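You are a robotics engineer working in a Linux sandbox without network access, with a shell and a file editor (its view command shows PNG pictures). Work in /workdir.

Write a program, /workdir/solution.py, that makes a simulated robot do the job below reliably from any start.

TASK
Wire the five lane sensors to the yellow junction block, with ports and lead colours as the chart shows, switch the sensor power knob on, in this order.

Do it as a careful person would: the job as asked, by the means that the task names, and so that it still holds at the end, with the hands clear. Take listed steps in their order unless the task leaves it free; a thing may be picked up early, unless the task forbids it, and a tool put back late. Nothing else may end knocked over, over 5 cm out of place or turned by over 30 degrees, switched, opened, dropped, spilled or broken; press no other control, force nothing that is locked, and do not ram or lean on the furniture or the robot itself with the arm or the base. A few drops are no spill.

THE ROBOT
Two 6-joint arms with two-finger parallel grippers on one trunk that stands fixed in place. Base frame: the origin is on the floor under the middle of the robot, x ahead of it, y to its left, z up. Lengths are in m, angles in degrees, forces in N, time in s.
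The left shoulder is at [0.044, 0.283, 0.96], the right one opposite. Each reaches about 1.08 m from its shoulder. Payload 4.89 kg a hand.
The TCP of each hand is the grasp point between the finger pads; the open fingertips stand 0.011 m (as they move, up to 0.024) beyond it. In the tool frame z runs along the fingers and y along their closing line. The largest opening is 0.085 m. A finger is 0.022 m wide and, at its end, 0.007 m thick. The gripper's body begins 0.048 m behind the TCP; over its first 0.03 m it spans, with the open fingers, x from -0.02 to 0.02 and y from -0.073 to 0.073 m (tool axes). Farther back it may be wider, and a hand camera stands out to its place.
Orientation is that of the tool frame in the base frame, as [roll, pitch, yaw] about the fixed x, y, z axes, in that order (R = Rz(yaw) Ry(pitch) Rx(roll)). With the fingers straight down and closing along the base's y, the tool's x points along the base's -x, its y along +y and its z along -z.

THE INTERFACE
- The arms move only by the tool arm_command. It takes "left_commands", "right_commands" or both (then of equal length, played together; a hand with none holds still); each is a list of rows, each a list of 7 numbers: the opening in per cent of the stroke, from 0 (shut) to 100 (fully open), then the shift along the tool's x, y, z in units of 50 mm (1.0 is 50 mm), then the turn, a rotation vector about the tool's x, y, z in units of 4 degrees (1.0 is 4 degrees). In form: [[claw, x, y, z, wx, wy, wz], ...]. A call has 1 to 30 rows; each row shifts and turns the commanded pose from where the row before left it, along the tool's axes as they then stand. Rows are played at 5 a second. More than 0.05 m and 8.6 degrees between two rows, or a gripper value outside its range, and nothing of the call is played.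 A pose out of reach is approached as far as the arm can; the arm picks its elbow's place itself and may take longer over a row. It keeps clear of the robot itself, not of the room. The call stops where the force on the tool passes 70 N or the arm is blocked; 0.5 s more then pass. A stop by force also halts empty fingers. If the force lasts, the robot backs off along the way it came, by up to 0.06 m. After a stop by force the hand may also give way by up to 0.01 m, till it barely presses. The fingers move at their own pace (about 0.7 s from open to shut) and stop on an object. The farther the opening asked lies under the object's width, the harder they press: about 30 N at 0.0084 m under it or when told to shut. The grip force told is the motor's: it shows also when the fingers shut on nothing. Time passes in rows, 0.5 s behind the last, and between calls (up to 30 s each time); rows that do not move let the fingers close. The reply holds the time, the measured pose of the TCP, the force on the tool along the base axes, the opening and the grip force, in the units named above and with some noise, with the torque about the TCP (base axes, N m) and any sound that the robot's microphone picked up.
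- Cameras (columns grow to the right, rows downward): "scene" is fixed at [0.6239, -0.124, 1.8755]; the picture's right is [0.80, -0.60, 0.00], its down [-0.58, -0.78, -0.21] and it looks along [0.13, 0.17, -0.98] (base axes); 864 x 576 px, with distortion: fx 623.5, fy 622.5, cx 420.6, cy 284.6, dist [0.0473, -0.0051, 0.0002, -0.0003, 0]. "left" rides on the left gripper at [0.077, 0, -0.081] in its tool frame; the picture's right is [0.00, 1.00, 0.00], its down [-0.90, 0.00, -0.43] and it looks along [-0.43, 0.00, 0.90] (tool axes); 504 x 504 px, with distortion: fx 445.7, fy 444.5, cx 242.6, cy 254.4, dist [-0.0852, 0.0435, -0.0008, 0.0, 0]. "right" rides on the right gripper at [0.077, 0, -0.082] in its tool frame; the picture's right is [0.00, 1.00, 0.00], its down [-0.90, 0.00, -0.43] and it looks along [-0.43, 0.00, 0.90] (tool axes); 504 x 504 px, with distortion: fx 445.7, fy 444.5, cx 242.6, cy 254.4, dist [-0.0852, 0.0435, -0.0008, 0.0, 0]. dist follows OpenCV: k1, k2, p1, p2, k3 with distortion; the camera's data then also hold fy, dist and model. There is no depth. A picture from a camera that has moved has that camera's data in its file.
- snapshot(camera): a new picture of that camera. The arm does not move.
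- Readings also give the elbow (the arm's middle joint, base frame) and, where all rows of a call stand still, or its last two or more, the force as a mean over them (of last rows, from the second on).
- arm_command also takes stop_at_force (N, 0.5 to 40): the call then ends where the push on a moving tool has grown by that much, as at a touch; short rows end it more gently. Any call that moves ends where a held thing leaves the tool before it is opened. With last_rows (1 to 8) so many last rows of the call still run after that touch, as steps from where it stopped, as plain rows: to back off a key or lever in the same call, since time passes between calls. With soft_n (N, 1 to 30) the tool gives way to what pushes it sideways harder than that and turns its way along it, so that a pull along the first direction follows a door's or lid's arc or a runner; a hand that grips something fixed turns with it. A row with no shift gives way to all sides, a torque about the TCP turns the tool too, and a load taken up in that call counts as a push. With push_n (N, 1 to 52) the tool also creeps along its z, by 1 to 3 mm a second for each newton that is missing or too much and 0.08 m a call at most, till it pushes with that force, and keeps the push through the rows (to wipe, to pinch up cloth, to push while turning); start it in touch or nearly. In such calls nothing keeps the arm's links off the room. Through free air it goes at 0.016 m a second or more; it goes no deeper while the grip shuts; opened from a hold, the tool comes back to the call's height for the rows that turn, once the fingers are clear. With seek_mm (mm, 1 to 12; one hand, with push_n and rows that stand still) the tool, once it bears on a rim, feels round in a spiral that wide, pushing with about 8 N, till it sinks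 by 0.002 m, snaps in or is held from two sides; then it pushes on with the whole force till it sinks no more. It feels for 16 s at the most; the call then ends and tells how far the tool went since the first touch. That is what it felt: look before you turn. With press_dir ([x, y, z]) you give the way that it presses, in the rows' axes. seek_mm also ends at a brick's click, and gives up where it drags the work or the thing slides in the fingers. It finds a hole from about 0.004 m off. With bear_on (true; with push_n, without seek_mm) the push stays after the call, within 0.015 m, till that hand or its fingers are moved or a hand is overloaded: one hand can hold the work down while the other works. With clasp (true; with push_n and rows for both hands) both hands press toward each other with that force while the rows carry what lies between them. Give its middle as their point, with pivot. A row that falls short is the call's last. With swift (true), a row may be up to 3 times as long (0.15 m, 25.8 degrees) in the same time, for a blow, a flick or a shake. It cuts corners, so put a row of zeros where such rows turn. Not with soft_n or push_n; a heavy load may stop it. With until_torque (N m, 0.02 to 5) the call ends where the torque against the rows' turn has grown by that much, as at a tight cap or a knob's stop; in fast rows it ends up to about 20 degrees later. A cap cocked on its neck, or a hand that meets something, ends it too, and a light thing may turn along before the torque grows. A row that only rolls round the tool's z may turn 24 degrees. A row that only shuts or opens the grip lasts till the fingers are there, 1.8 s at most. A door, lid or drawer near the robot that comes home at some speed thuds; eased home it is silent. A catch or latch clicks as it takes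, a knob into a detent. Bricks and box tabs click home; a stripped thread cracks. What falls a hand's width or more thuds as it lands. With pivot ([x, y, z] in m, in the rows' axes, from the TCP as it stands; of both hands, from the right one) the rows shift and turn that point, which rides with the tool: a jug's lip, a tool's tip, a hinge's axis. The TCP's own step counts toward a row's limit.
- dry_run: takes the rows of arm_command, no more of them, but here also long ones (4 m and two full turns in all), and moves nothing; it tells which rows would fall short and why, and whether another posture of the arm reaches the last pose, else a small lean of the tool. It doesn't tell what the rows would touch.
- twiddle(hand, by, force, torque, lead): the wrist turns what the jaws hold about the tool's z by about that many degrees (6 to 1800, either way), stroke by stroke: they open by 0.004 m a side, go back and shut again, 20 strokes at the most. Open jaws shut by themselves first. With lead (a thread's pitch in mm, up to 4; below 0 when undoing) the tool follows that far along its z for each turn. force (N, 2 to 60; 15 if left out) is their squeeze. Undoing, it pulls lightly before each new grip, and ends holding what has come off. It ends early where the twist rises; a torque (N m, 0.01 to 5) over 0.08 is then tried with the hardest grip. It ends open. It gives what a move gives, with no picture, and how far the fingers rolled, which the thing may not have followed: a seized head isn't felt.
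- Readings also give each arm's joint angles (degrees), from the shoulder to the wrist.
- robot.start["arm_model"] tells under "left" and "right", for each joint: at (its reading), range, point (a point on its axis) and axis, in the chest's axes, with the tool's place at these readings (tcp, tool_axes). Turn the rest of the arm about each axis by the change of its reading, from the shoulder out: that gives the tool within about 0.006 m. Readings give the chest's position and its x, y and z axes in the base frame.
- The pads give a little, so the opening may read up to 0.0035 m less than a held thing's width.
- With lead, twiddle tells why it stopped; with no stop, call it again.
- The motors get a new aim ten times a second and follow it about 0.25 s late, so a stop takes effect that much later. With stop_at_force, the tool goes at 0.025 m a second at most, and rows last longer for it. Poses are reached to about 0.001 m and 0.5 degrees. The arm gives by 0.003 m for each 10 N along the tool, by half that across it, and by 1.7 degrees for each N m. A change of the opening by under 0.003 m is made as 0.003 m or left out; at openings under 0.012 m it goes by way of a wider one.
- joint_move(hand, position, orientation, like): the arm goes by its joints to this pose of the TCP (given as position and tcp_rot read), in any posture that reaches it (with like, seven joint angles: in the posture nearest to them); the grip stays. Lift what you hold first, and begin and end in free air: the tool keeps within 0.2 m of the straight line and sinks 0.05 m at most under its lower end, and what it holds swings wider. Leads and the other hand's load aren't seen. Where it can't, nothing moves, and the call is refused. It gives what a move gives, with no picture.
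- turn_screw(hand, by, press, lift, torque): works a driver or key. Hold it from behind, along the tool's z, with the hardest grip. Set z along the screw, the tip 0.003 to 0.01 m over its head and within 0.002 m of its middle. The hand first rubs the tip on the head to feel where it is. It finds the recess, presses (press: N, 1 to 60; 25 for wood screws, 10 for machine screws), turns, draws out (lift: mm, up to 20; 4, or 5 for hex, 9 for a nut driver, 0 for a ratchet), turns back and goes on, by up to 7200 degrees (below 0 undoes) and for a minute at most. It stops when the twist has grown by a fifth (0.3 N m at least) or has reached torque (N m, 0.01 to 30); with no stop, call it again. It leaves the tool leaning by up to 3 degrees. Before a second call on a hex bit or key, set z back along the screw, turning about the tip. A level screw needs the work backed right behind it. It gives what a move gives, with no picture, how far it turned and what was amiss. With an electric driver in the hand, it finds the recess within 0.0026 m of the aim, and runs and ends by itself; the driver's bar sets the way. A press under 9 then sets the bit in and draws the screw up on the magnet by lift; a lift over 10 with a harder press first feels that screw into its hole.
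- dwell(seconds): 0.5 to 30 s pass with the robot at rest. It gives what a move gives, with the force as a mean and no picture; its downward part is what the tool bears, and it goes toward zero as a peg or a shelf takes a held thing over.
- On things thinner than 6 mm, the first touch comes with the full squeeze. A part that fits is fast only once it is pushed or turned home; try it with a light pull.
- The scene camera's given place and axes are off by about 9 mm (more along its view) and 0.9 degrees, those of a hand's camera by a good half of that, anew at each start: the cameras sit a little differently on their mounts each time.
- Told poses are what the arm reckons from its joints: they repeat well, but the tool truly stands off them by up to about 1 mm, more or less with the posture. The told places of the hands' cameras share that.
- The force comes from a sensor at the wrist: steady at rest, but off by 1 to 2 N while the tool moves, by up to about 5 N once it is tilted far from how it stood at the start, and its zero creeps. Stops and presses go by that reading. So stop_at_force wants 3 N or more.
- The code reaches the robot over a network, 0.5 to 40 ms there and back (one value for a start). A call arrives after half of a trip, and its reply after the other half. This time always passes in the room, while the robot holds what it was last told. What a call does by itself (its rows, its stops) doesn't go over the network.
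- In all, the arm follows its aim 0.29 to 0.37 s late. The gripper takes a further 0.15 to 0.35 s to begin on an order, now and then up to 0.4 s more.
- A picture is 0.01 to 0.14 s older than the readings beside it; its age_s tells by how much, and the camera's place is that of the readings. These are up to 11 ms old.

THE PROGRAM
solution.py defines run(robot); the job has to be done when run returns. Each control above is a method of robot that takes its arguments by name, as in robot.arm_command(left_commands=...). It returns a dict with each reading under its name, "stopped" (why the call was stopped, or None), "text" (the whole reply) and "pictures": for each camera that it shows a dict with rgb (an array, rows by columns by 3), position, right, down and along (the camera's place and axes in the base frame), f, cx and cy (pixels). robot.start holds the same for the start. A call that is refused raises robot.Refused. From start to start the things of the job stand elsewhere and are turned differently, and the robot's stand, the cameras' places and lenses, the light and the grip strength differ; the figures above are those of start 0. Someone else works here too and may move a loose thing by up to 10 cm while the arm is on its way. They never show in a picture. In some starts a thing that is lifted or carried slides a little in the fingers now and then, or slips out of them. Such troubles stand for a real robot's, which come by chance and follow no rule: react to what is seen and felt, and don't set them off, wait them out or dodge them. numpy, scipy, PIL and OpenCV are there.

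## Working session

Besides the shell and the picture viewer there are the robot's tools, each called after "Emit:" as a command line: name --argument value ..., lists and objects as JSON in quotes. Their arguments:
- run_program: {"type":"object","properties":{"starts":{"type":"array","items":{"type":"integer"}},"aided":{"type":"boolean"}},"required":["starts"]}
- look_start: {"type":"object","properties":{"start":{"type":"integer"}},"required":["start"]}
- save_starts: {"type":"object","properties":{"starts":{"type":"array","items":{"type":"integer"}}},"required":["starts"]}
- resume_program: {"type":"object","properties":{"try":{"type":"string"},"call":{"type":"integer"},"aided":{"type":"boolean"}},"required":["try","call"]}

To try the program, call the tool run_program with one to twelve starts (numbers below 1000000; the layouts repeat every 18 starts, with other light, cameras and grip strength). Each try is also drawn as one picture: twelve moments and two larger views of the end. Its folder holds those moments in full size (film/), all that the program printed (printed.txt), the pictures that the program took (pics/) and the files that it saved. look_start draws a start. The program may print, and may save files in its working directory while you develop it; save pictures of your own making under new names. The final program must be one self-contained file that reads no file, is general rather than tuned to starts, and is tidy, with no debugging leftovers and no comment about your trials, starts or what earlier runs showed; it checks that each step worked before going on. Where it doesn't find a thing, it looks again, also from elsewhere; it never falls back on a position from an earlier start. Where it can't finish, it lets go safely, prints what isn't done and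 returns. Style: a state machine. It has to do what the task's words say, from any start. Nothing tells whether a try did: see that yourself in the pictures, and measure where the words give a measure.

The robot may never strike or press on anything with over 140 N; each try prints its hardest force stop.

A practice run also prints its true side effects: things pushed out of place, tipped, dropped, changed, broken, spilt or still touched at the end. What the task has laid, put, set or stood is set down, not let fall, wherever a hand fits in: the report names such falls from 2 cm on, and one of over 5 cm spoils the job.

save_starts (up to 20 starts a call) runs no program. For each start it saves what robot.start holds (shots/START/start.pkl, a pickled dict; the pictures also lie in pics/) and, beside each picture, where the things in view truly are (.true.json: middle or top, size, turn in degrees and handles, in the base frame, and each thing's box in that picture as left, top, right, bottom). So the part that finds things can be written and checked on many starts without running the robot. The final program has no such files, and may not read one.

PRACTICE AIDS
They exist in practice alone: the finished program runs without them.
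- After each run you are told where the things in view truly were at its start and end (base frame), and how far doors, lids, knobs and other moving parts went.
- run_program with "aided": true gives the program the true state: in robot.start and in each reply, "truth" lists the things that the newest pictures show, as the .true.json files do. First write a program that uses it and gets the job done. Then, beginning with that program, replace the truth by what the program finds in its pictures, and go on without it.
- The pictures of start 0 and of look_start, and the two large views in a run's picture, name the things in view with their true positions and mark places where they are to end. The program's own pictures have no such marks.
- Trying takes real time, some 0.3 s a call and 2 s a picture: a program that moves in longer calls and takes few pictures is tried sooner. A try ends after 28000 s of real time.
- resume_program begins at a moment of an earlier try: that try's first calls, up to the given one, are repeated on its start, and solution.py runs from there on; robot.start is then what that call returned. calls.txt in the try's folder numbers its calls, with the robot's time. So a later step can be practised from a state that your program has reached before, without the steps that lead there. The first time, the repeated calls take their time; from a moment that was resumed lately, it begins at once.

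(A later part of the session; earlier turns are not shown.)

```bash
cd /workdir && wc -l dev/src/* && cat dev/build.sh && cat dev/src/10_base.py dev/src/20_view.py
```

```text
  218 dev/src/10_base.py
  203 dev/src/20_view.py
   90 dev/src/30_chart.py
  226 dev/src/40_sight.py
  108 dev/src/50_arm.py
  157 dev/src/60_plan.py
  595 dev/src/70_job.py
   86 dev/src/90_dev.py
 1683 total
#!/bin/sh
cd /workdir/dev; cat src/[1-8]*.py > sol.py
if [ "$1" = dev ]; then cat sol.py src/90_dev.py > ../solution.py; fi
if [ "$1" = final ]; then cp sol.py ../solution.py; fi
"""Wire the five lane sensors to the junction block as the chart shows, then switch the power on.

Both hand cameras are calibrated on the port rings and the chart is read. Then, plug by plug, the
bench is surveyed, a plug is chosen, pinched, carried to its port, pressed home and inspected. A
plug that the fingers can't get beside is first taken lengthwise and drawn clear. The knob is turned last.
Lengths are in metres, angles in degrees, forces in newtons.
"""

import itertools
import re
from collections import Counter, defaultdict
from dataclasses import dataclass, replace
from enum import Enum, auto
from functools import cached_property

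import cv2
import numpy as np
from scipy.optimize import least_squares, linear_sum_assignment
from scipy.spatial.transform import Rotation

UP = np.array([0.0, 0.0, 1.0])
COLOURS = ("red", "yellow", "green", "blue", "grey")
HUES = {"red": 0.0, "yellow": 50.0, "green": 128.0, "blue": 220.0}
SATURATIONS = {"red": 0.48, "yellow": 0.58, "green": 0.3, "blue": 0.42}
LETTERS = "ABCDEF"
DIGITS = "12345"

# A plug along its axis, from the front face of its nut towards the tip.
TIP_END, NUT_BACK, BODY_BACK, RELIEF_BACK = 0.010, -0.012, -0.0325, -0.045
TIP_RADIUS, BODY_RADIUS, CORD_RADIUS = 0.004, 0.0075, 0.0022
RELIEF_RADII = (0.0044, 0.003)
LEAD_LENGTH = 0.66

# How far a plug may be from a guess: along itself, aside, upwards, in yaw and in pitch.
LYING = np.array([0.01, 0.01, 0.0001, 20.0, 0.5])
ANYHOW = np.array([0.01, 0.01, 0.005, 20.0, 8.0])
SOCKETED = np.array([0.01, 0.001, 0.0002, 1.0, 0.5])
FIXED = np.array([0.0002, 0.0002, 0.0002, 0.3, 0.3])
LEAST_SCORE, SURE_SCORE = 0.45, 0.62

# The fixtures. Boxes are (front, back, half length, top), from the middle of the row of ports
# inwards and from the bench upwards.
PORT_HEIGHT = 0.040
RING_RADII = (0.0084, 0.0105)
BLOCK_BOXES = ((0.0, 0.085, 0.147, 0.077), (0.024, 0.056, 0.168, 0.004), (0.030, 0.066, 0.018, 0.102))
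RAIL_BOXES = ((0.0, 0.036, 0.146, 0.077), (0.0, 0.052, 0.164, 0.013), (0.036, 0.052, 0.166, 0.096))
KNOB_DEPTH, KNOB_TOP = 0.048, 0.101

# The gripper, with its fingers nearly shut.
STROKE = 0.085
TIP_REACH = 0.0245
PAD_HALF_WIDTH, PAD_CORNER, PAD_THICKNESS = 0.011, 0.008, 0.007
CAMERA_PLACE = np.array([0.077, 0.0, -0.081 - TIP_REACH])
CAMERA_TILT = 25.5
STILL = [[0.0] * 6]
ROCKING = [[0.0, 0.0, 0.0, 0.0, turn, 0.0] for turn in [0.5] * 4 + [-0.5] * 8 + [0.5] * 4]

# How the hands work.
PLUG_OPENING, SHOULDER_OPENING = 0.0215, 0.041
SHOULDER_HEIGHT = 0.0015
FIRM_DEPTH = 0.002
HARDEST_GRIP = 16.0
HOVER = 0.05
TRAVEL_HEIGHT = 0.135
CARRY_HEIGHT, CARRY_DISTANCE = 0.055, 0.09
DRAW_HEIGHT = 0.019
PUSH = 21.0
HOME = 0.0025


# ---------------------------------------------------------------------------------- geometry

def unit(vector):
    return vector / np.maximum(np.linalg.norm(vector, axis=-1, keepdims=True), 1e-12)


def wrap(angle):
    return (angle + 180.0) % 360.0 - 180.0


def heading(yaw, pitch=0.0):
    """The unit vector of a compass direction, raised by pitch."""
    yaw, pitch = np.broadcast_arrays(np.radians(yaw), np.radians(pitch))
    return np.stack([np.cos(yaw) * np.cos(pitch), np.sin(yaw) * np.cos(pitch), np.sin(pitch)], -1)


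def bearing(vector):
    return np.degrees(np.arctan2(vector[..., 1], vector[..., 0]))


def grid(*axes):
    return np.stack(np.meshgrid(*axes, indexing="ij"), -1).reshape(-1, len(axes))


def distance_to_segment(points, start, end):
    along = np.clip((points - start) @ (end - start) / np.sum((end - start) ** 2), 0.0, 1.0)
    return np.linalg.norm(points - start - along[..., None] * (end - start), axis=-1)


@dataclass(frozen=True, eq=False)
class Pose:
    """A hand, by the point between its fingertips. It faces along yaw with its camera behind it,
    leans its fingers forwards by lean and is rolled to its right by roll."""

    point: np.ndarray
    yaw: float = 0.0
    lean: float = 0.0
    roll: float = 0.0

    @cached_property
    def axes(self):
        turn = Rotation.from_euler("ZXY", [self.yaw, self.roll, -self.lean], degrees=True)
        return turn.as_matrix() * [-1.0, 1.0, -1.0]

    @property
    def tcp(self):
        return self.point - TIP_REACH * self.axes[:, 2]

    def shifted(self, offset):
        return replace(self, point=self.point + offset)

    def to_base(self, points):
        return self.point + points @ self.axes.T

    def towards(self, other, share):
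        pairs = zip((self.point, self.yaw, self.lean, self.roll), (other.point, other.yaw, other.lean, other.roll))
        return Pose(*(a + (b - a) * share for a, b in pairs))

    @staticmethod
    def looking_at(target, distance, yaw=0.0, lean=0.0, roll=0.0, above_middle=0.0):
        """The pose whose camera has the target that far off, so many degrees above its middle."""
        hand = Pose(np.zeros(3), yaw, lean, roll)
        tilt = np.radians(CAMERA_TILT - above_middle)
        sight = np.array([-np.sin(tilt), 0.0, np.cos(tilt)])
        return hand.shifted(target - hand.to_base(CAMERA_PLACE + distance * sight))


@dataclass(eq=False)
class Plug:
    """A plug, by the middle of its nut's front face and the direction of its tip."""

    colour: str
    front: np.ndarray
    axis: np.ndarray
    score: float = 0.0

    def at(self, along):
        return self.front + np.multiply.outer(along, self.axis)

    @property
    def middle(self):
        return self.at((NUT_BACK + BODY_BACK) / 2)

    @property
    def yaw(self):
        return float(bearing(self.axis))

    def distance(self, points):
        return distance_to_segment(points, self.at(BODY_BACK + 0.002), self.at(0.0)) - BODY_RADIUS


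@dataclass(frozen=True, eq=False)
class Fixture:
    """The block or the sensor rail, by the middle of its row of ports and their inward direction."""

    names: str
    pitch: float
    boxes: tuple
    middle: np.ndarray
    yaw: float

    @property
    def axes(self):
        return np.column_stack([heading(self.yaw), heading(self.yaw + 90.0), UP])

    @property
    def ports(self):
        count = len(self.names)
        return self.middle + np.outer(((count - 1) / 2 - np.arange(count)) * self.pitch, self.axes[:, 1])

    def port(self, name):
        return self.ports[self.names.index(name)]

    def to_base(self, points):
        return self.middle - PORT_HEIGHT * UP + points @ self.axes.T

    def to_local(self, points):
        return (points - self.middle + PORT_HEIGHT * UP) @ self.axes

    def corners(self, box):
        front, back, half, top = box
        return self.to_base(grid([front, back], [-half, half], [0.0, top]))

    def distance(self, points):
        local = self.to_local(points)
        gaps = []
        for front, back, half, top in self.boxes:
            outside = np.maximum([front, -half, -1.0] - local, local - [back, half, top])
            gaps.append(np.linalg.norm(np.maximum(outside, 0.0), axis=-1) + np.minimum(outside.max(-1), 0.0))
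        return np.min(gaps, axis=0)


def finger_sections(gap, side):
    """Cross-sections of one finger and its links, from the fingertips' middle in tool axes."""
    drawn_back = 2.5 * (gap - 0.012) ** 2
    sections = []
    for back in (0.0, 0.006, 0.012, 0.02, 0.03, 0.04, 0.05, 0.06, 0.075, 0.092):
        outer = min(gap / 2 + max(PAD_THICKNESS + 0.0005, 0.006 + 0.52 * back), 0.075)
        half = PAD_CORNER if back == 0.0 else PAD_HALF_WIDTH if back < 0.025 else 0.015
        sections.append(grid([-half, 0.0, half], side * np.array([gap / 2, outer]), [-back - drawn_back]))
    return np.array(sections)


def hand_points(gap):
    camera = CAMERA_PLACE + grid([-0.022, 0.022], [-0.022, 0.022], [0.012])
    return np.vstack([*finger_sections(gap, 1), *finger_sections(gap, -1), camera])


# ---------------------------------------------------------------------------------- pictures

class View:
    """A picture with its camera. mount corrects the told place: a turn and a shift, in its own axes."""

    def __init__(self, picture, mount=np.zeros(6)):
        told = Rotation.from_matrix(np.column_stack([picture[key] for key in ("right", "down", "along")]))
        self.picture = picture
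        self.rgb = picture["rgb"]
        self.axes = (told * Rotation.from_rotvec(mount[:3])).as_matrix()
        self.origin = np.asarray(picture["position"]) + told.apply(mount[3:])
        self.focal = np.array([picture["f"], picture.get("fy", picture["f"])])
        self.centre = np.array([picture["cx"], picture["cy"]])
        self.dist = np.asarray(picture.get("dist", np.zeros(5)), float)
        self.unhidden = np.ones(self.rgb.shape[:2], np.float32)

    def hide_fingers(self, hand, gap):
        for side in (-1, 1):
            for pair in itertools.pairwise(finger_sections(gap, side)):
                self.paint(self.unhidden, hand.to_base(np.vstack(pair)), 0.0)
        return self

    def depth(self, points):
        return (points - self.origin) @ self.axes[:, 2]

    def project(self, points):
        local = (points - self.origin) @ self.axes
        depth = np.maximum(local[..., 2], 1e-3)
        x, y = local[..., 0] / depth, local[..., 1] / depth
        k1, k2, p1, p2, k3 = self.dist
        r2 = np.minimum(x * x + y * y, 1.5)
        radial = 1.0 + r2 * (k1 + r2 * (k2 + r2 * k3))
        u = x * radial + 2 * p1 * x * y + p2 * (r2 + 2 * x * x)
        v = y * radial + 2 * p2 * x * y + p1 * (r2 + 2 * y * y)
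        return np.stack([u, v], -1) * self.focal + self.centre

    def rays(self, pixels):
        matrix = np.array([[self.focal[0], 0, self.centre[0]], [0, self.focal[1], self.centre[1]], [0, 0, 1]])
        flat = cv2.undistortPoints(np.asarray(pixels, float).reshape(-1, 1, 2), matrix, self.dist)[:, 0]
        return np.column_stack([flat, np.ones(len(flat))]) @ self.axes.T

    def on_plane(self, pixels, point, normal):
        rays = self.rays(pixels)
        return self.origin + rays * (((point - self.origin) @ normal) / (rays @ normal))[:, None]

    def sample(self, image, points):
        return sample(image, self.project(points))

    def paint(self, mask, points, value):
        """Fill the outline that the points have in this picture."""
        pixels = np.clip(self.project(points), -4000, 4000)
        cv2.fillConvexPoly(mask, cv2.convexHull(np.round(pixels).astype(np.int32)), value)


def sample(image, pixels):
    """The image's values at pixels (..., 2); zero outside it."""
    flat = np.clip(pixels.reshape(-1, 2), -9999, 9999).astype(np.float32)
    padded = np.pad(flat, ((0, -len(flat) % 512), (0, 0))).reshape(-1, 512, 2)
    values = cv2.remap(image, padded, None, cv2.INTER_LINEAR, borderMode=cv2.BORDER_CONSTANT)
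    return values.reshape(-1, *image.shape[2:])[:len(flat)].reshape(pixels.shape[:-1] + image.shape[2:])


def blur(image, sigma):
    return cv2.GaussianBlur(image.astype(np.float32), (0, 0), sigma)


def ramp(values, low, high):
    return np.clip((values - low) / (high - low), 0.0, 1.0).astype(np.float32)


def disc(radius):
    return cv2.getStructuringElement(cv2.MORPH_ELLIPSE, (2 * radius + 1, 2 * radius + 1))


def peaks(image, radius, least):
    """Rows and columns of the local maxima, the highest first."""
    found = np.argwhere((image >= cv2.dilate(image, disc(radius))) & (image > least))
    return found[np.argsort(-image[found[:, 0], found[:, 1]])]


def white_balanced(rgb, neutral=None):
    """The picture scaled so that its neutral pixels, by default the pale ones, come out as 1."""
    smooth = blur(rgb, 0.7)
    level = smooth.mean(2)
    pale = (np.ptp(smooth, axis=2) < 0.35 * smooth.max(2))
    if neutral is not None and np.count_nonzero(pale & neutral) > 2000:
        pale &= neutral
    pale &= level >= 0.7 * np.percentile(level[pale], 80)
    return smooth / np.median(smooth[pale], axis=0)


def hue_maps(balanced):
    """For each strong colour, how much each pixel is of it, from 0 to 1."""
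    hue = cv2.cvtColor(balanced, cv2.COLOR_RGB2HSV)[..., 0]
    saturation = np.ptp(balanced, axis=2) / (balanced.max(2) + 0.12)
    nearest = np.argmin([np.abs(wrap(hue - wanted)) for wanted in HUES.values()], axis=0)
    return {colour: ramp(saturation, 0.35 * full, full) * (nearest == index)
            for index, (colour, full) in enumerate(SATURATIONS.items())}


def blobs(mask, least_area):
    contours, _ = cv2.findContours(mask.astype(np.uint8), cv2.RETR_EXTERNAL, cv2.CHAIN_APPROX_NONE)
    return sorted((c[:, 0] for c in contours if cv2.contourArea(c) >= least_area), key=cv2.contourArea, reverse=True)


# ---------------------------------------------------------------------------------- the fixtures

def block_candidates(view):
    """Rough poses of the junction block, from whole yellow patches that have the outline of its box."""
    yellow = cv2.morphologyEx((hue_maps(white_balanced(view.rgb))["yellow"] > 0.25).astype(np.uint8),
                              cv2.MORPH_OPEN, disc(4))
    inner = cv2.erode(view.unhidden, disc(4), borderValue=0.0)
    directions = heading(np.arange(0.0, 360.0, 15.0))[:, :2]
    found = []
    for outline in blobs(yellow, 1500)[:5]:
        if not inner[outline[:, 1], outline[:, 0]].all():
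            continue
        extent = (outline @ directions.T).max(0)

        def block(guess):
            return Fixture(LETTERS, 0.048, BLOCK_BOXES, guess[:3], guess[3] * 100.0)

        def misfit(guess):
            return (view.project(block(guess).corners(BLOCK_BOXES[0])) @ directions.T).max(0) - extent

        size = np.ptp(outline @ directions.T, axis=0).max()
        start = view.origin + view.rays(outline.mean(0))[0] * 2 * BLOCK_BOXES[0][2] * view.focal[0] / size
        fit = least_squares(misfit, [*start, 0.0], x_scale=0.01)
        error = np.sqrt(np.mean(fit.fun ** 2)) / size
        if error < 0.03 and np.linalg.norm(fit.x[:2]) < 1.2 and abs(fit.x[3]) < 0.6:
            found.append((error, block(fit.x)))
    return [fixture for _, fixture in sorted(found, key=lambda item: item[0])]


def find_rings(view, fixture, spare):
    """The middles of the port rings, as points in the plane of the fixture's face."""
    step = 0.0005
    half = fixture.boxes[0][2] + spare
    across, upwards = np.arange(-half, half, step), np.arange(-spare - 0.016, spare + 0.016, step)
    points = fixture.middle + upwards[:, None, None] * UP + across[None, :, None] * fixture.axes[:, 1]
    face = view.sample(view.rgb[..., 2].astype(np.float32), points)
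    inside = view.sample(view.unhidden, points)
    size = 25
    radius = np.hypot(*np.mgrid[-size:size + 1, -size:size + 1]) * step
    ring = blur((radius > RING_RADII[0]) & (radius < RING_RADII[1]), 1.0)
    match = cv2.matchTemplate(face, ring, cv2.TM_CCOEFF_NORMED)
    match *= cv2.erode(inside, disc(size - 2))[size:-size, size:-size] > 0.99
    rings = []
    for row, column in peaks(match, 20, 0.45):
        if 0 < row < match.shape[0] - 1 and 0 < column < match.shape[1] - 1:
            shift = [(a - c) / (2 * (a - 2 * b + c) - 1e-9)
                     for a, b, c in (match[row, column - 1:column + 2], match[row - 1:row + 2, column])]
            rings.append(points[row + size, column + size] + step * (shift[0] * fixture.axes[:, 1] + shift[1] * UP))
    return np.array(rings).reshape(-1, 3)


def match_rings(view, fixture):
    """The fixture placed by its whole row of rings in one picture, or None."""
    count = len(fixture.names)
    for nearer in (1.0, 0.92, 1.08, 0.85, 1.16):
        guess = replace(fixture, middle=view.origin + (fixture.middle - view.origin) * nearer)
        rings = find_rings(view, guess, 0.07)[:12]
        rings = rings[np.argsort(-rings @ guess.axes[:, 1])]
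        for first, last in itertools.combinations(rings, 2):
            row = np.linspace(first, last, count)
            gaps = np.linalg.norm(row[:, None] - rings, axis=2)
            scale = fixture.pitch * (count - 1) / np.linalg.norm(last - first)
            if abs(scale - 1.0) < 0.1 and gaps.min(1).max() < 0.005:
                seen = view.project(rings[gaps.argmin(1)])
                return adjust(guess, [(view.picture, np.arange(count), seen)], None)[0]
    return None


def sight_rings(view, fixture):
    """A picture, the ports whose rings it shows, and their pixels."""
    rings = find_rings(view, fixture, 0.016)
    pairs = {}
    for ring in rings:
        gaps = np.linalg.norm(fixture.ports - ring, axis=1)
        if gaps.min() < 0.014:
            pairs.setdefault(int(gaps.argmin()), view.project(ring))
    return view.picture, np.array(list(pairs), int), np.array(list(pairs.values())).reshape(-1, 2)


def adjust(fixture, sightings, mount):
    """The fixture and, unless it is None, the camera's mount that best explain the sightings,
    and the typical error that is left, in pixels."""
    spread = np.array([0.01] * 3 + [0.006] * 3)

    def unpack(values):
        return replace(fixture, middle=values[:3], yaw=values[3] * 100.0), np.resize(np.append(values[4:], np.zeros(6)), 6)

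    def misfit(values):
        placed, camera = unpack(values)
        errors = [(View(picture, camera).project(placed.ports[ports]) - pixels).ravel()
                  for picture, ports, pixels in sightings]
        return np.concatenate(errors + [0.5 * camera / spread])

    start = [*fixture.middle, fixture.yaw / 100.0, *(() if mount is None else mount)]
    fit = least_squares(misfit, start, x_scale=0.001, loss="soft_l1", f_scale=0.7)
    return *unpack(fit.x), float(np.median(np.abs(fit.fun[:-6])))
```

```bash
cd /workdir && cat dev/src/30_chart.py dev/src/50_arm.py
```

```text
# ---------------------------------------------------------------------------------- the chart

def find_stripe(mask):
    """The two ends of the largest straight bar, which its label may cut in two, or None."""
    parts = blobs(cv2.morphologyEx(mask.astype(np.uint8), cv2.MORPH_OPEN, disc(2)), 60)[:8]
    best, ends = 0.0, None
    for bar in itertools.chain(itertools.combinations(parts, 1), itertools.combinations(parts, 2)):
        hull = cv2.convexHull(np.vstack(bar))
        area = sum(cv2.contourArea(part) for part in bar)
        width, length = sorted(cv2.minAreaRect(hull)[1])
        if length > 7 * width and area > max(best, 0.5 * cv2.contourArea(hull)):
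            along, middle = cv2.fitLine(np.vstack(bar), cv2.DIST_L2, 0, 0.01, 0.01).reshape(2, 2)
            line = middle + np.outer(np.arange(-0.7, 0.7, 0.002) * length, along)
            on = line[sample(mask.astype(np.float32), line) > 0.5]
            if len(on):
                best, ends = area, on[[0, -1]]
    return ends


def chart_patch(image, homography, across, down):
    """A part of the chart, whose stripes run from 0 to 1 across and lie at 0 to 4 down."""
    points = np.stack(np.meshgrid(across, down), -1)
    return sample(image, cv2.perspectiveTransform(points, homography))


def find_chart(balanced, hues):
    """The homography from the chart to the picture, or None unless all of its rows show."""
    stripes = [find_stripe(hues[colour] > 0.6) for colour in ("red", "green", "blue")]
    if any(ends is None for ends in stripes):
        return None
    along = unit(stripes[0][1] - stripes[0][0])
    stripes = [ends[np.argsort(ends @ along)] for ends in stripes]
    stripes = np.array(sorted(stripes, key=lambda ends: ends.mean(0) @ [-along[1], along[0]]))
    level = balanced.mean(2)
    dark, pale = (ramp(level, 0.55, 0.4) * (level > 0), ramp(balanced.min(2), 0.45, 0.6))
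    rows = np.arange(5.0)
    best, found = 0.6, None
    for ends, numbers in itertools.product((stripes, stripes[::-1, ::-1]), itertools.combinations(rows, 3)):
        corners = np.array([(side, row) for row in numbers for side in (0.0, 1.0)])
        homography, _ = cv2.findHomography(corners, ends.reshape(-1, 2))
        if homography is None:
            continue
        signs = (chart_patch(dark, homography, [-0.18, -0.025], rows),
                 chart_patch(hues["yellow"], homography, [1.025, 1.18], rows),
                 chart_patch(pale, homography, [0.1, 0.25, 0.75, 0.9], rows[1:] - 0.5))
        score = min(sign.mean(1).min() for sign in signs)
        if score > best:
            best, found = score, homography
    return found


def glyph(ink):
    """A sign cut to its outline and scaled for comparing."""
    left, top, width, height = cv2.boundingRect((ink > (ink.min() + ink.max()) / 2).astype(np.uint8))
    cut = blur(cv2.resize(ink[top:top + max(height, 1), left:left + max(width, 1)], (20, 24)), 1.0)
    return unit((cut - cut.mean()).ravel())


def read_signs(inks, alphabet):
    """The different signs of the alphabet that the patches show, or None."""
    printed = [[glyph(cv2.putText(np.zeros((90, 90), np.float32), sign, (12, 76), font, 2.6, 1.0, 8))
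                for font in (cv2.FONT_HERSHEY_SIMPLEX, cv2.FONT_HERSHEY_COMPLEX)] for sign in alphabet]
    likeness = np.einsum("ik,jfk->ijf", [glyph(ink) for ink in inks], printed).max(2)
    patches, signs = linear_sum_assignment(-likeness)
    chosen = likeness[patches, signs]
    if chosen.min() < 0.6 or np.any(chosen < likeness.max(1) - 0.1):
        return None
    return [alphabet[sign] for sign in signs]


def read_chart(rgb):
    """For each lead colour its sensor and its junction port, or None."""
    balanced = white_balanced(rgb)
    hues = hue_maps(balanced)
    homography = find_chart(balanced, hues)
    if homography is None:
        return None
    red = blur(rgb[..., 0], 0.3)
    across, down = np.linspace(0.03, 0.175, 40), np.linspace(-0.35, 0.35, 40)
    digits = read_signs([chart_patch(red, homography, across - 0.205, down + row) for row in range(5)], DIGITS)
    letters = read_signs([-chart_patch(red, homography, across + 1.0, down + row) for row in range(5)], LETTERS)
    shares = {colour: chart_patch(hue, homography, [0.1, 0.2, 0.8, 0.9], np.arange(5.0)).mean(1)
              for colour, hue in hues.items()}
    shares["grey"] = np.full(5, 0.5)
    colours = [max(shares, key=lambda colour: shares[colour][row]) for row in range(5)]
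    if digits is None or letters is None or set(colours) != set(COLOURS):
        return None
    return dict(zip(colours, zip(digits, letters)))


# ---------------------------------------------------------------------------------- the arms

class Link:
    """The connection to the robot. It keeps the newest readings and the sounds heard."""

    def __init__(self, robot):
        self.robot = robot
        self.readings = dict(robot.start)
        self.heard = []

    def command(self, **arguments):
        reply = self.robot.arm_command(**arguments)
        self.readings.update(reply)
        self.heard += re.findall(r"snap|pop|click", str(reply.get("heard", "")))
        return reply["stopped"]

    def picture(self, camera):
        return self.robot.snapshot(camera=camera)["pictures"][camera]

    def take_sound(self, sound):
        """Whether the sound was heard since this was last asked."""
        was_heard = sound in self.heard
        self.heard = [other for other in self.heard if other != sound]
        return was_heard


class Arm:
    """One arm with its gripper and its camera."""

    def __init__(self, link, side):
        self.link, self.side = link, side
        self.mount = np.zeros(6)
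        self.opening = STROKE
        model = link.readings["arm_model"][side]
        points, axes = np.array(model["point"]), np.array(model["axis"])
        normal = unit(np.cross(UP, np.cross(axes[1], UP)))
        self.base = np.array(link.readings["chest position"]) + points[0] @ np.array(link.readings["chest axes"])
        self.span = np.linalg.norm(np.cross(np.diff(points[[1, 3, 4]], axis=0), normal), axis=1).sum()
        self.offset = (points[6] - points[0]) @ normal
        self.wrist = abs((points[6] - points[5]) @ axes[5])
        self.length = abs((points[5] - model["tcp"]) @ axes[6])

    def reading(self, name):
        return self.link.readings[f"{self.side}_{name}"]

    @property
    def gap(self):
        return self.reading("finger_gap")

    @property
    def pose(self):
        axes = Rotation.from_euler("xyz", self.reading("tcp_rot"), degrees=True).as_matrix()
        yaw, roll, back = Rotation.from_matrix(axes * [-1.0, 1.0, -1.0]).as_euler("ZXY", degrees=True)
        return Pose(self.reading("position") + TIP_REACH * axes[:, 2], yaw, -back, roll)

    def reaches(self, pose, spare=0.015):
        fingers = pose.axes[:, 2]
        joint = pose.tcp - self.length * fingers - self.base
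        plane = bearing(joint) - np.degrees(np.arcsin(np.clip(self.offset / np.hypot(*joint[:2]), -1.0, 1.0)))
        normal = heading(plane + 90.0)
        stretch = np.linalg.norm(joint - self.offset * normal - self.wrist * unit(np.cross(fingers, normal)))
        return 0.25 < stretch < self.span - spare and abs(pose.yaw - plane) < 165.0 and abs(pose.yaw) < 176.0

    def rows(self, poses, step):
        path = [self.pose]
        for pose in poses:
            start = path[-1]
            turn = np.linalg.norm([pose.yaw - start.yaw, pose.lean - start.lean, pose.roll - start.roll])
            count = int(np.ceil(max(np.linalg.norm(pose.tcp - start.tcp) / step, turn / 6.5, 1.0)))
            path += [start.towards(pose, (index + 1) / count) for index in range(count)]
        return [[*(b.tcp - a.tcp) @ a.axes / 0.05, *Rotation.from_matrix(a.axes.T @ b.axes).as_rotvec(degrees=True) / 4.0]
                for a, b in itertools.pairwise(path)]

    def play(self, rows, **options):
        """Play the rows at the present opening; tell why they were stopped, if they were."""
        rows = [[100.0 * self.opening / STROKE, *map(float, row)] for row in rows]
        for first in range(0, len(rows), 30):
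            stopped = self.link.command(**{f"{self.side}_commands": rows[first:first + 30]}, **options)
            if stopped:
                return stopped
        return None

    def go(self, *poses, step=0.04, guard=None, tolerance=0.004):
        """Move through the poses, with a guard slowly and only up to that force; tell whether
        the hand got there."""
        options = {"stop_at_force": guard} if guard else {}
        for _ in range(3):
            if self.play(self.rows(poses, step) + STILL * (0 if guard else 2), **options):
                return False
            if np.linalg.norm(self.pose.point - poses[-1].point) < tolerance:
                return True
            poses = poses[-1:]
        return False

    def grip(self, opening):
        self.opening = opening
        self.play(STILL * 4)

    def push(self, direction, force, rows=STILL * 7, **options):
        self.play(rows, push_n=force, press_dir=(direction @ self.pose.axes).tolist(), **options)

    def picture(self):
        return self.link.picture(self.side)

    def look(self, bench):
        return Sight(self.picture(), self.mount, self.pose, self.gap, bench)
```

```bash
cd /workdir && cat dev/src/40_sight.py dev/src/60_plan.py
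```

```text
# ---------------------------------------------------------------------------------- leads and plugs

@dataclass(frozen=True, eq=False)
class Bench:
    """The two fixtures and the top that they stand on, whose edge lies depth before the ports."""

    block: Fixture
    rail: Fixture
    depth: float = 0.5

    @property
    def height(self):
        return (self.block.middle[2] + self.rail.middle[2]) / 2 - PORT_HEIGHT

    @property
    def knob(self):
        return self.block.to_base(np.array([KNOB_DEPTH, 0.0, KNOB_TOP]))

    @property
    def outwards(self):
        return -self.block.axes[:, 0]

    def distance(self, points):
        return np.minimum(self.block.distance(points), self.rail.distance(points))

    def in_front(self, points):
        """How far the points lie before the ports' plane."""
        return -self.block.to_local(points)[..., 0]

    def on_top(self, points, height):
        return points + (self.height + height - points[..., 2:]) * UP

    def outside(self, plug):
        """The loose plug, moved out of a fixture that it seems to reach into."""
        ends = plug.at(np.array([BODY_BACK, 0.0]))
        back, front = ends + np.outer(np.maximum(BODY_RADIUS - self.distance(ends), 0.0), self.outwards)
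        return replace(plug, front=front, axis=unit(front - back))


class Sight(View):
    """A hand camera's picture of the bench, with a map of where each lead's colour shows."""

    def __init__(self, picture, mount, hand, gap, bench):
        super().__init__(picture, mount)
        self.bench = bench
        self.bare, off_block = np.ones((2, *self.rgb.shape[:2]), np.float32)
        for fixture in (bench.block, bench.rail):
            for box in fixture.boxes:
                self.paint(self.bare, fixture.corners(box), 0.0)
        self.paint(off_block, bench.block.corners(bench.block.boxes[0]), 0.0)
        off_block = cv2.erode(off_block, disc(2))
        self.hide_fingers(hand, gap)
        self.bare = cv2.erode(self.bare, disc(1)) * self.unhidden
        columns, rows = self.rgb.shape[1::-1]
        rays = self.rays(grid(np.linspace(0, rows, 32), np.linspace(0, columns, 32))[:, ::-1])
        ground = self.origin + rays * ((bench.height - self.origin[2]) / np.minimum(rays[:, 2:], -0.01))
        self.bare *= cv2.resize(bench.in_front(ground).reshape(32, 32), (columns, rows)) < bench.depth
        balanced = white_balanced(self.rgb, self.bare > 0)
        self.level = balanced.mean(2)
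        self.colours = hue_maps(balanced)
        self.colours["grey"] = self.grey_map(balanced)
        self.colours["yellow"] *= off_block
        self.known = dict.fromkeys(COLOURS, self.unhidden) | {"yellow": off_block * self.unhidden, "grey": self.bare}
        self.dark = ramp(self.level, 0.55, 0.3)

    def grey_map(self, balanced):
        """The grey lead is a little bluer than the bench around it."""
        blueness = np.log(blur(balanced, 0.8) + 0.05) @ np.float32([-0.5, -0.5, 1.0])
        strong = cv2.dilate(sum(self.colours.values()), disc(2))
        plain = self.bare * (strong < 0.1) * ramp(self.level, 0.5, 0.7)
        shrink = 0.004 * self.focal[0] / (self.origin[2] - self.bench.height)
        weight, around = plain, 0.0
        for _ in range(3):
            small = cv2.resize(np.dstack([blueness * weight, weight]), None, fx=1 / shrink, fy=1 / shrink,
                               interpolation=cv2.INTER_AREA)
            total, share = cv2.split(cv2.resize(blur(small, 4.0), blueness.shape[::-1]))
            around = total / (share + 1e-3)
            weight = plain * ramp(blueness - around, 0.025, 0.01)
        others = np.maximum(cv2.dilate(self.colours["blue"], disc(2)), sum(self.colours.values()))
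        return ramp(blueness - around, 0.02, 0.055) * ramp(others, 0.2, 0.05) * ramp(self.level, 0.2, 0.35) * self.bare


def silhouettes(plug, origin, rays):
    """How far each ray runs inside the plug's coloured part, its nut and its black tip, as seen
    from the origin, and where along the plug it passes."""
    offset = plug.front - origin
    side = np.cross(plug.axis, rays)
    sine, cosine = np.linalg.norm(side, axis=1) + 1e-6, rays @ plug.axis
    aside = np.abs(side @ offset) / sine
    along = (cosine * (rays @ offset) - plug.axis @ offset) / sine ** 2

    def chord(radius):
        return cosine / sine * np.sqrt(np.maximum(radius ** 2 - aside ** 2, 0.0))

    def cylinder(radius, back, front):
        return np.minimum(radius - aside, sine * (np.abs(chord(radius)) + np.minimum(along - back, front - along)))

    thick = cylinder(BODY_RADIUS, BODY_BACK, 0.0)
    on_body = (NUT_BACK - along + chord(BODY_RADIUS)) * sine
    relief = cylinder(np.interp(along, [RELIEF_BACK, BODY_BACK], RELIEF_RADII[::-1]), 2 * RELIEF_BACK, BODY_BACK + 0.004)
    coloured = np.maximum(np.minimum(thick, on_body), relief)
    return coloured, np.minimum(thick, -on_body), cylinder(TIP_RADIUS, 0.0, TIP_END), along


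class Evidence:
    """The pixels of one sight around a plug, to compare the plug's model with."""

    def __init__(self, sight, plug, margin):
        outline = plug.at(np.array([RELIEF_BACK, TIP_END]))[:, None] + 0.016 * grid([-1, 1], [-1, 1], [-1, 1])
        corners = np.clip(sight.project(outline).reshape(-1, 2), 0, np.array(sight.rgb.shape[1::-1]) - 1).astype(int)
        pixel = max(sight.depth(plug.middle), 0.05) / sight.focal[0]
        stride = max(1, int(0.0007 / pixel))
        pixels = grid(*(np.arange(low, high + 1, stride) for low, high in zip(corners.min(0), corners.max(0))))
        rays = unit(sight.rays(pixels))
        coloured, nut, tip, along = silhouettes(plug, sight.origin, rays)
        near = (np.max([coloured, nut, tip], axis=0) > -margin) & (along > RELIEF_BACK)
        at = pixels[near, 1], pixels[near, 0]
        covered = sum(sight.colours[colour][at] for colour in HUES if colour != plug.colour)
        self.origin, self.rays, self.softness = sight.origin, rays[near], 0.6 * pixel + 0.04 * margin
        self.colour, self.dark = sight.colours[plug.colour][at], sight.dark[at]
        mirroring = (nut[near] > 0.0) & (coloured[near] < -0.003)
        self.weights = sight.known[plug.colour][at] * (1.0 - covered) * (along[near] < 0.0) * ~mirroring
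        self.tip_weights = sight.bare[at] * (1.0 - covered) * (along[near] > 0.0) * (nut[near] < -0.001)
        self.area = (pixel * stride) ** 2

    def expected(self, plug):
        coloured, _, tip, _ = silhouettes(plug, self.origin, self.rays)
        return 0.5 + 0.5 * np.tanh(np.array([coloured, tip]) / (2 * self.softness))

    def misfit(self, plug):
        coloured, tip = self.expected(plug)
        errors = [(coloured - self.colour) * self.weights, 0.7 * (tip - self.dark) * self.tip_weights]
        return np.concatenate(errors) * np.sqrt(self.area) / 0.001

    def tallies(self, plug):
        """In square centimetres: where colour and model agree, where either is, dark tip, whole tip."""
        coloured, tip = self.expected(plug)
        return 1e4 * self.area * np.array([np.minimum(coloured, self.colour) @ self.weights,
                                           np.maximum(coloured, self.colour) @ self.weights,
                                           (tip * self.dark) @ self.tip_weights, tip @ self.tip_weights])


def fit_plug(guess, sights, spread):
    """The plug that best explains the sights, scored from 0 to 1. spread tells how far it may be
    from the guess: along itself, aside, upwards, in yaw and in pitch."""
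    side = unit(np.cross(UP, guess.axis))
    frame = np.array([guess.axis, side, np.cross(guess.axis, side)])

    def placed(values):
        shift, turn = np.split(values * spread, [3])
        axis = heading(*turn) @ frame
        return replace(guess, front=guess.middle + shift @ frame + (guess.front - guess.middle) @ guess.axis * axis, axis=axis)

    values = np.zeros(5)
    for margin in (0.007, 0.004):
        evidence = [Evidence(sight, placed(values), margin) for sight in sights]
        values = least_squares(lambda v: np.concatenate([e.misfit(placed(v)) for e in evidence] + [v]), values,
                               method="lm", ftol=1e-3, max_nfev=120).x
    plug = placed(values)
    agreed, either, dark, tip = sum(e.tallies(plug) for e in evidence)
    plug.score = agreed / max(either, 2.2) * (0.6 + 0.4 * min(1.0, (dark + 0.15) / (0.6 * tip + 0.15)))
    return plug


def find_plugs(sight, colour):
    """The plugs of a colour that lie on the bench."""
    bench, shown = sight.bench, sight.colours[colour]
    thickness = blur(shown, 0.0035 * sight.focal[0] / (sight.origin[2] - bench.height))
    spots = peaks(thickness, 8, 0.5)[:, ::-1]
    if not len(spots):
        return []
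    middles = sight.on_plane(spots, (bench.height + BODY_RADIUS) * UP, UP)
    middles = middles[(bench.distance(middles) > 0.003) & (bench.in_front(middles) > -0.07)]
    axes = heading(np.arange(0.0, 360.0, 10.0))
    black = sight.dark * sight.bare * (1.0 - sum(sight.colours[other] for other in HUES if other != colour))
    plugs = []
    for middle in middles[:8]:
        if any(plug.distance(middle) < 0.004 for plug in plugs):
            continue
        line = middle + np.array([-0.026, -0.02, -0.014, 0.015, 0.02, 0.025, 0.029])[:, None, None] * axes
        colours, tips = sight.sample(shown, line), sight.sample(black, line[-2:])
        axis = axes[np.argmax(colours[:3].mean(0) - 0.5 * colours[3:].mean(0) + tips.mean(0))]
        fits = [fit_plug(Plug(colour, middle - (NUT_BACK + BODY_BACK) / 2 * way, way), [sight], LYING) for way in (axis, -axis)]
        plug = max(fits, key=lambda fit: fit.score + 0.2 * sight.sample(black, fit.at(np.linspace(0.3, 0.8, 5) * TIP_END)).mean())
        if plug.score > LEAST_SCORE and plug.distance(middle) < 0.0:
            plugs.append(bench.outside(plug))
    return plugs


def raise_plug(plug, above, sights):
    """The plug found in the sight from above, moved along that line of sight to where the
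    other sights show it too, and fitted to all of them."""
    ray = (above.origin - plug.middle) / (above.origin - plug.middle)[2]
    guesses = [replace(plug, front=plug.front + height * ray) for height in np.arange(0.0, 0.05, 0.004)]
    body = np.linspace(BODY_BACK, NUT_BACK, 9)
    shown = sum(sight.sample(blur(sight.colours[plug.colour], 6.0), np.array([g.at(body) for g in guesses])).mean(1)
                for sight in sights)
    raised = fit_plug(guesses[np.argmax(shown - 0.01 * np.arange(len(guesses)))], sights, ANYHOW)
    if raised.middle[2] - above.bench.height > BODY_RADIUS + 0.0018:
        return raised
    lying = Plug(plug.colour, above.bench.on_top(raised.front, BODY_RADIUS), heading(raised.yaw))
    return above.bench.outside(fit_plug(lying, sights, LYING))


def bench_depth(sight):
    """How far before the ports the bright top ends, or None if the sight doesn't show that."""
    bench = sight.bench
    depths = np.arange(0.12, 0.6, 0.002)
    across = bench.block.to_local(sight.origin)[1] + np.linspace(-0.12, 0.12, 25)
    level = np.median(sight.sample(sight.level, bench.block.to_base(grid(-depths, across, [0.0]))).reshape(-1, 25), axis=1)
    spans = np.lib.stride_tricks.sliding_window_view(level, 24)
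    falls = (spans[:, :12].mean(1) - spans[:, 12:].mean(1)) * (spans.min(1) > 0.0)
    return float(depths[falls.argmax() + 11]) if falls.max() > 0.2 else None


def knob_pointer(view, bench):
    """The angle from the ports' inward direction to the white mark on the knob, or None."""
    angles = np.arange(-45.0, 136.0, 1.0)
    along, aside = heading(bench.block.yaw + angles), heading(bench.block.yaw + angles + 90.0)
    white = white_balanced(view.rgb).min(2)
    line = bench.knob + np.multiply.outer(np.linspace(0.009, 0.014, 6), along)
    left, middle, right = (view.sample(white, line + offset * aside).mean(0) for offset in (0.003, 0.0, -0.003))
    ridge = middle - np.maximum(left, right)
    return float(angles[ridge.argmax()]) if ridge.max() > 0.2 else None


# ---------------------------------------------------------------------------------- planning

@dataclass(frozen=True, eq=False)
class End:
    """One end of a lead: its colour, its port, and the arm that serves that port."""

    colour: str
    fixture: Fixture
    name: str
    arm: Arm

    def __str__(self):
        return f"the {self.colour} lead at {'sensor' if self.name in DIGITS else 'junction port'} {self.name}"

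    @property
    def seated(self):
        return Plug(self.colour, self.fixture.port(self.name), self.fixture.axes[:, 0])

    def seating_pose(self, held):
        """The pose that seats a plug held like that (in tool axes), or None if it is out of reach."""
        _, _, lean = grip_of(held)
        for roll in (0.0, 8.0, -8.0, 16.0, -16.0, 22.0, -22.0, 28.0, -28.0):
            hand = Pose(np.zeros(3), self.fixture.yaw, lean, roll)
            pose = hand.shifted(self.seated.front - hand.to_base(held.front))
            if self.arm.reaches(pose.shifted(0.01 * self.seated.axis)):
                return pose
        return None

    def covers(self, plug):
        """Whether the lead, once it is in this port, may come to lie over the plug."""
        depth, aside, _ = self.fixture.to_local(plug.middle) - self.fixture.to_local(self.seated.front)
        inwards = -aside if self.name in DIGITS else aside
        return -0.04 < inwards < 0.06 - depth and inwards < 0.2

    def room(self, plug, bench):
        """The longest lead that lies on the bench from this port to a plug, by way of the edge."""
        depth, aside, _ = self.fixture.to_local(plug.at(RELIEF_BACK)) - self.fixture.to_local(self.seated.front)
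        return bench.depth - 0.075 + np.hypot(aside, bench.depth + depth)


def in_hand(plug, pose):
    return replace(plug, front=(plug.front - pose.point) @ pose.axes, axis=plug.axis @ pose.axes)


def in_base(held, pose):
    return replace(held, front=pose.to_base(held.front), axis=pose.axes @ held.axis)


def grip_of(held):
    """Where along a held plug the pads are, how far they reach past its axis, and how they lean."""
    along = -held.front @ held.axis
    return along, -held.at(along)[2], np.degrees(np.arctan2(held.axis[2], -held.axis[0]))


class Surroundings:
    """What is in the way of the fingers near one plug, as far as some sights tell."""

    def __init__(self, plug, sights, others):
        self.plug, self.sights, self.bench = plug, sights, sights[0].bench
        self.others = [other for other in others if np.linalg.norm(other.middle - plug.middle) < 0.3]
        self.maps = [self.foreign(sight) for sight in sights]

    def foreign(self, sight):
        """Per pixel: whether it shows another lead, and whether it shows that there is none."""
        leads = sum(shown for colour, shown in sight.colours.items() if colour != self.plug.colour)
        nut = self.plug.at(np.array([NUT_BACK + 0.005, TIP_END - 0.005]))[:, None] + BODY_RADIUS * grid([-1, 1], [-1, 1], [-1, 1])
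        sight.paint(leads, nut.reshape(-1, 3), 0.0)
        taken = (leads > 0.5) * sight.unhidden
        return np.dstack([taken, sight.bare * (1.0 - taken)]).astype(np.float32)

    def taken(self, points):
        """Which points lie in another lead: some sight shows one there and none shows free air."""
        shown = np.array([sight.sample(both, points) for sight, both in zip(self.sights, self.maps)]) > 0.5
        return shown[..., 0].any(0) & ~shown[..., 1].any(0)

    def crowding(self, pose, gap):
        """How many samples of the space that the fingers go through lie in other leads."""
        across = np.arange(0.0, gap / 2 + PAD_THICKNESS + 0.001, 0.003)
        points = pose.to_base(grid(np.linspace(-0.011, 0.011, 8), np.append(across, -across[1:]), -np.arange(0.0, 0.045, 0.003)))
        points = points[self.plug.distance(points) > 0.001]
        height = points[:, 2] - self.bench.height
        flat = self.bench.on_top(points[height < 2 * CORD_RADIUS], CORD_RADIUS)
        under = np.linalg.norm(np.cross(flat - self.plug.front, self.plug.axis), axis=1) < BODY_RADIUS + 0.002
        return np.count_nonzero(self.taken(np.vstack([flat[~under], points[height > 4 * CORD_RADIUS]])))

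    def fits(self, pose, gap):
        """Whether the hand keeps clear of the bench, the fixtures and the other plugs."""
        points = pose.to_base(hand_points(gap))
        return (points[:, 2].min() > self.bench.height + 0.0006 and self.bench.distance(points).min() > 0.0015
                and all(other.distance(points).min() > 0.001 for other in self.others))

    def best_pose(self, arm, offers, gap):
        """Of the offers (cost, pose), the cheapest that the hand can take, crowding included."""
        best = (np.inf, None)
        for cost, pose in sorted(offers, key=lambda offer: offer[0]):
            if cost >= best[0]:
                break
            if arm.reaches(pose) and self.fits(pose, gap):
                best = min(best, (cost + self.crowding(pose, gap), pose), key=lambda offer: offer[0])
        return best


def plan_pinch(end, around):
    """The cost and the pose of the best grip on a plug, from which it can be put into its port."""
    plug, offers = around.plug, []
    pitch = np.degrees(np.arcsin(plug.axis[2]))
    for lean in (0.0, 8.0, 16.0, 24.0, 32.0):
        level = Pose(plug.middle, plug.yaw, lean + pitch)
        if end.seating_pose(in_hand(plug, level)) is None:
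            continue
        for roll in (0.0, 8.0, -8.0, 14.0, -14.0, 20.0, -20.0, 26.0, -26.0):
            hand = Pose(np.zeros(3), plug.yaw, lean + pitch, roll)
            for along, depth in itertools.product((-0.0175, -0.0205, -0.025), (0.005, 0.0036, 0.0024, 0.001)):
                cost = (abs(lean - 8.0) / 16.0 + abs(roll) / 12.0 + abs(along + 0.0205) / 0.008
                        + (0.005 - depth) / 0.002 + 3.0 * (depth < FIRM_DEPTH))
                offers.append((cost, hand.shifted(plug.at(along) + depth * hand.axes[:, 2])))
    return around.best_pose(end.arm, offers, PLUG_OPENING)


def plan_shoulder_grip(arm, around):
    """The cost and the pose of the best lengthwise grip, which needs no room beside the plug: one
    fingertip comes down before its nut and one behind its body."""
    plug, offers = around.plug, []
    pitch = np.degrees(np.arcsin(plug.axis[2]))
    for side, lean, offset in itertools.product((1.0, -1.0), np.arange(0.0, 43.0, 6.0), (0.0, 0.003)):
        hand = Pose(np.zeros(3), wrap(plug.yaw - 90.0 * side), lean, side * pitch)
        pose = hand.shifted(plug.at(BODY_BACK / 2) + hand.axes @ [offset, 0.0, -SHOULDER_HEIGHT])
        offers.append(((lean / 10.0) ** 2 + offset / 0.002 + abs(hand.yaw) / 90.0, pose))
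    return around.best_pose(arm, offers, SHOULDER_OPENING)


def plan_clearing(end, around, hand, waiting, anchor, dead_ends):
    """The pose to which a hand that holds a plug should go to lay it in the clear: not where the
    waiting ends' leads will lie, within its lead's length of the anchor, and not the way of a dead end."""
    bench, plug = around.bench, around.plug
    held = in_hand(plug, hand)
    outwards = end.fixture.yaw + (90.0 if end.name in DIGITS else -90.0)
    footprint = grid(np.arange(RELIEF_BACK, TIP_END, 0.004), np.arange(-0.03, 0.031, 0.004))
    best = (np.inf, None)
    for shift, turn in itertools.product(grid(*[np.arange(-0.12, 0.121, 0.02)] * 2, [0.0]), (0.0, 25.0, -25.0)):
        pose = replace(hand, point=hand.point + shift, yaw=hand.yaw + turn)
        laid = in_base(held, pose)
        cost = (25.0 * np.linalg.norm(shift) + 25.0 * max(shift @ plug.axis, 0.0) + abs(turn) / 40.0
                + max(abs(wrap(laid.yaw - outwards)) - 45.0, 0.0) / 20.0 + 3.0 * (np.linalg.norm(shift) < 0.03)
                + 2.0 * sum(other.covers(laid) for other in waiting)
                + 200.0 * max(np.linalg.norm(laid.at(RELIEF_BACK) - anchor) - LEAD_LENGTH + 0.06, 0.0)
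                + 8.0 * sum(max(unit(shift) @ way, 0.0) ** 2 for way in dead_ends))
        if cost >= best[0] or not 0.075 < bench.in_front(laid.middle) < bench.depth - 0.05:
            continue
        zone = bench.on_top(laid.front + footprint @ heading([laid.yaw, laid.yaw + 90.0]), CORD_RADIUS)
        seen = np.any([sight.sample(sight.bare, zone) > 0.5 for sight in around.sights], axis=0)
        cost += np.count_nonzero(around.taken(zone)) / 3.0 + 5.0 * np.mean(~seen)
        if cost < best[0] and end.arm.reaches(pose) and around.fits(pose.shifted(0.003 * UP), SHOULDER_OPENING * 0.6):
            best = (cost, pose)
    return best[1]
```

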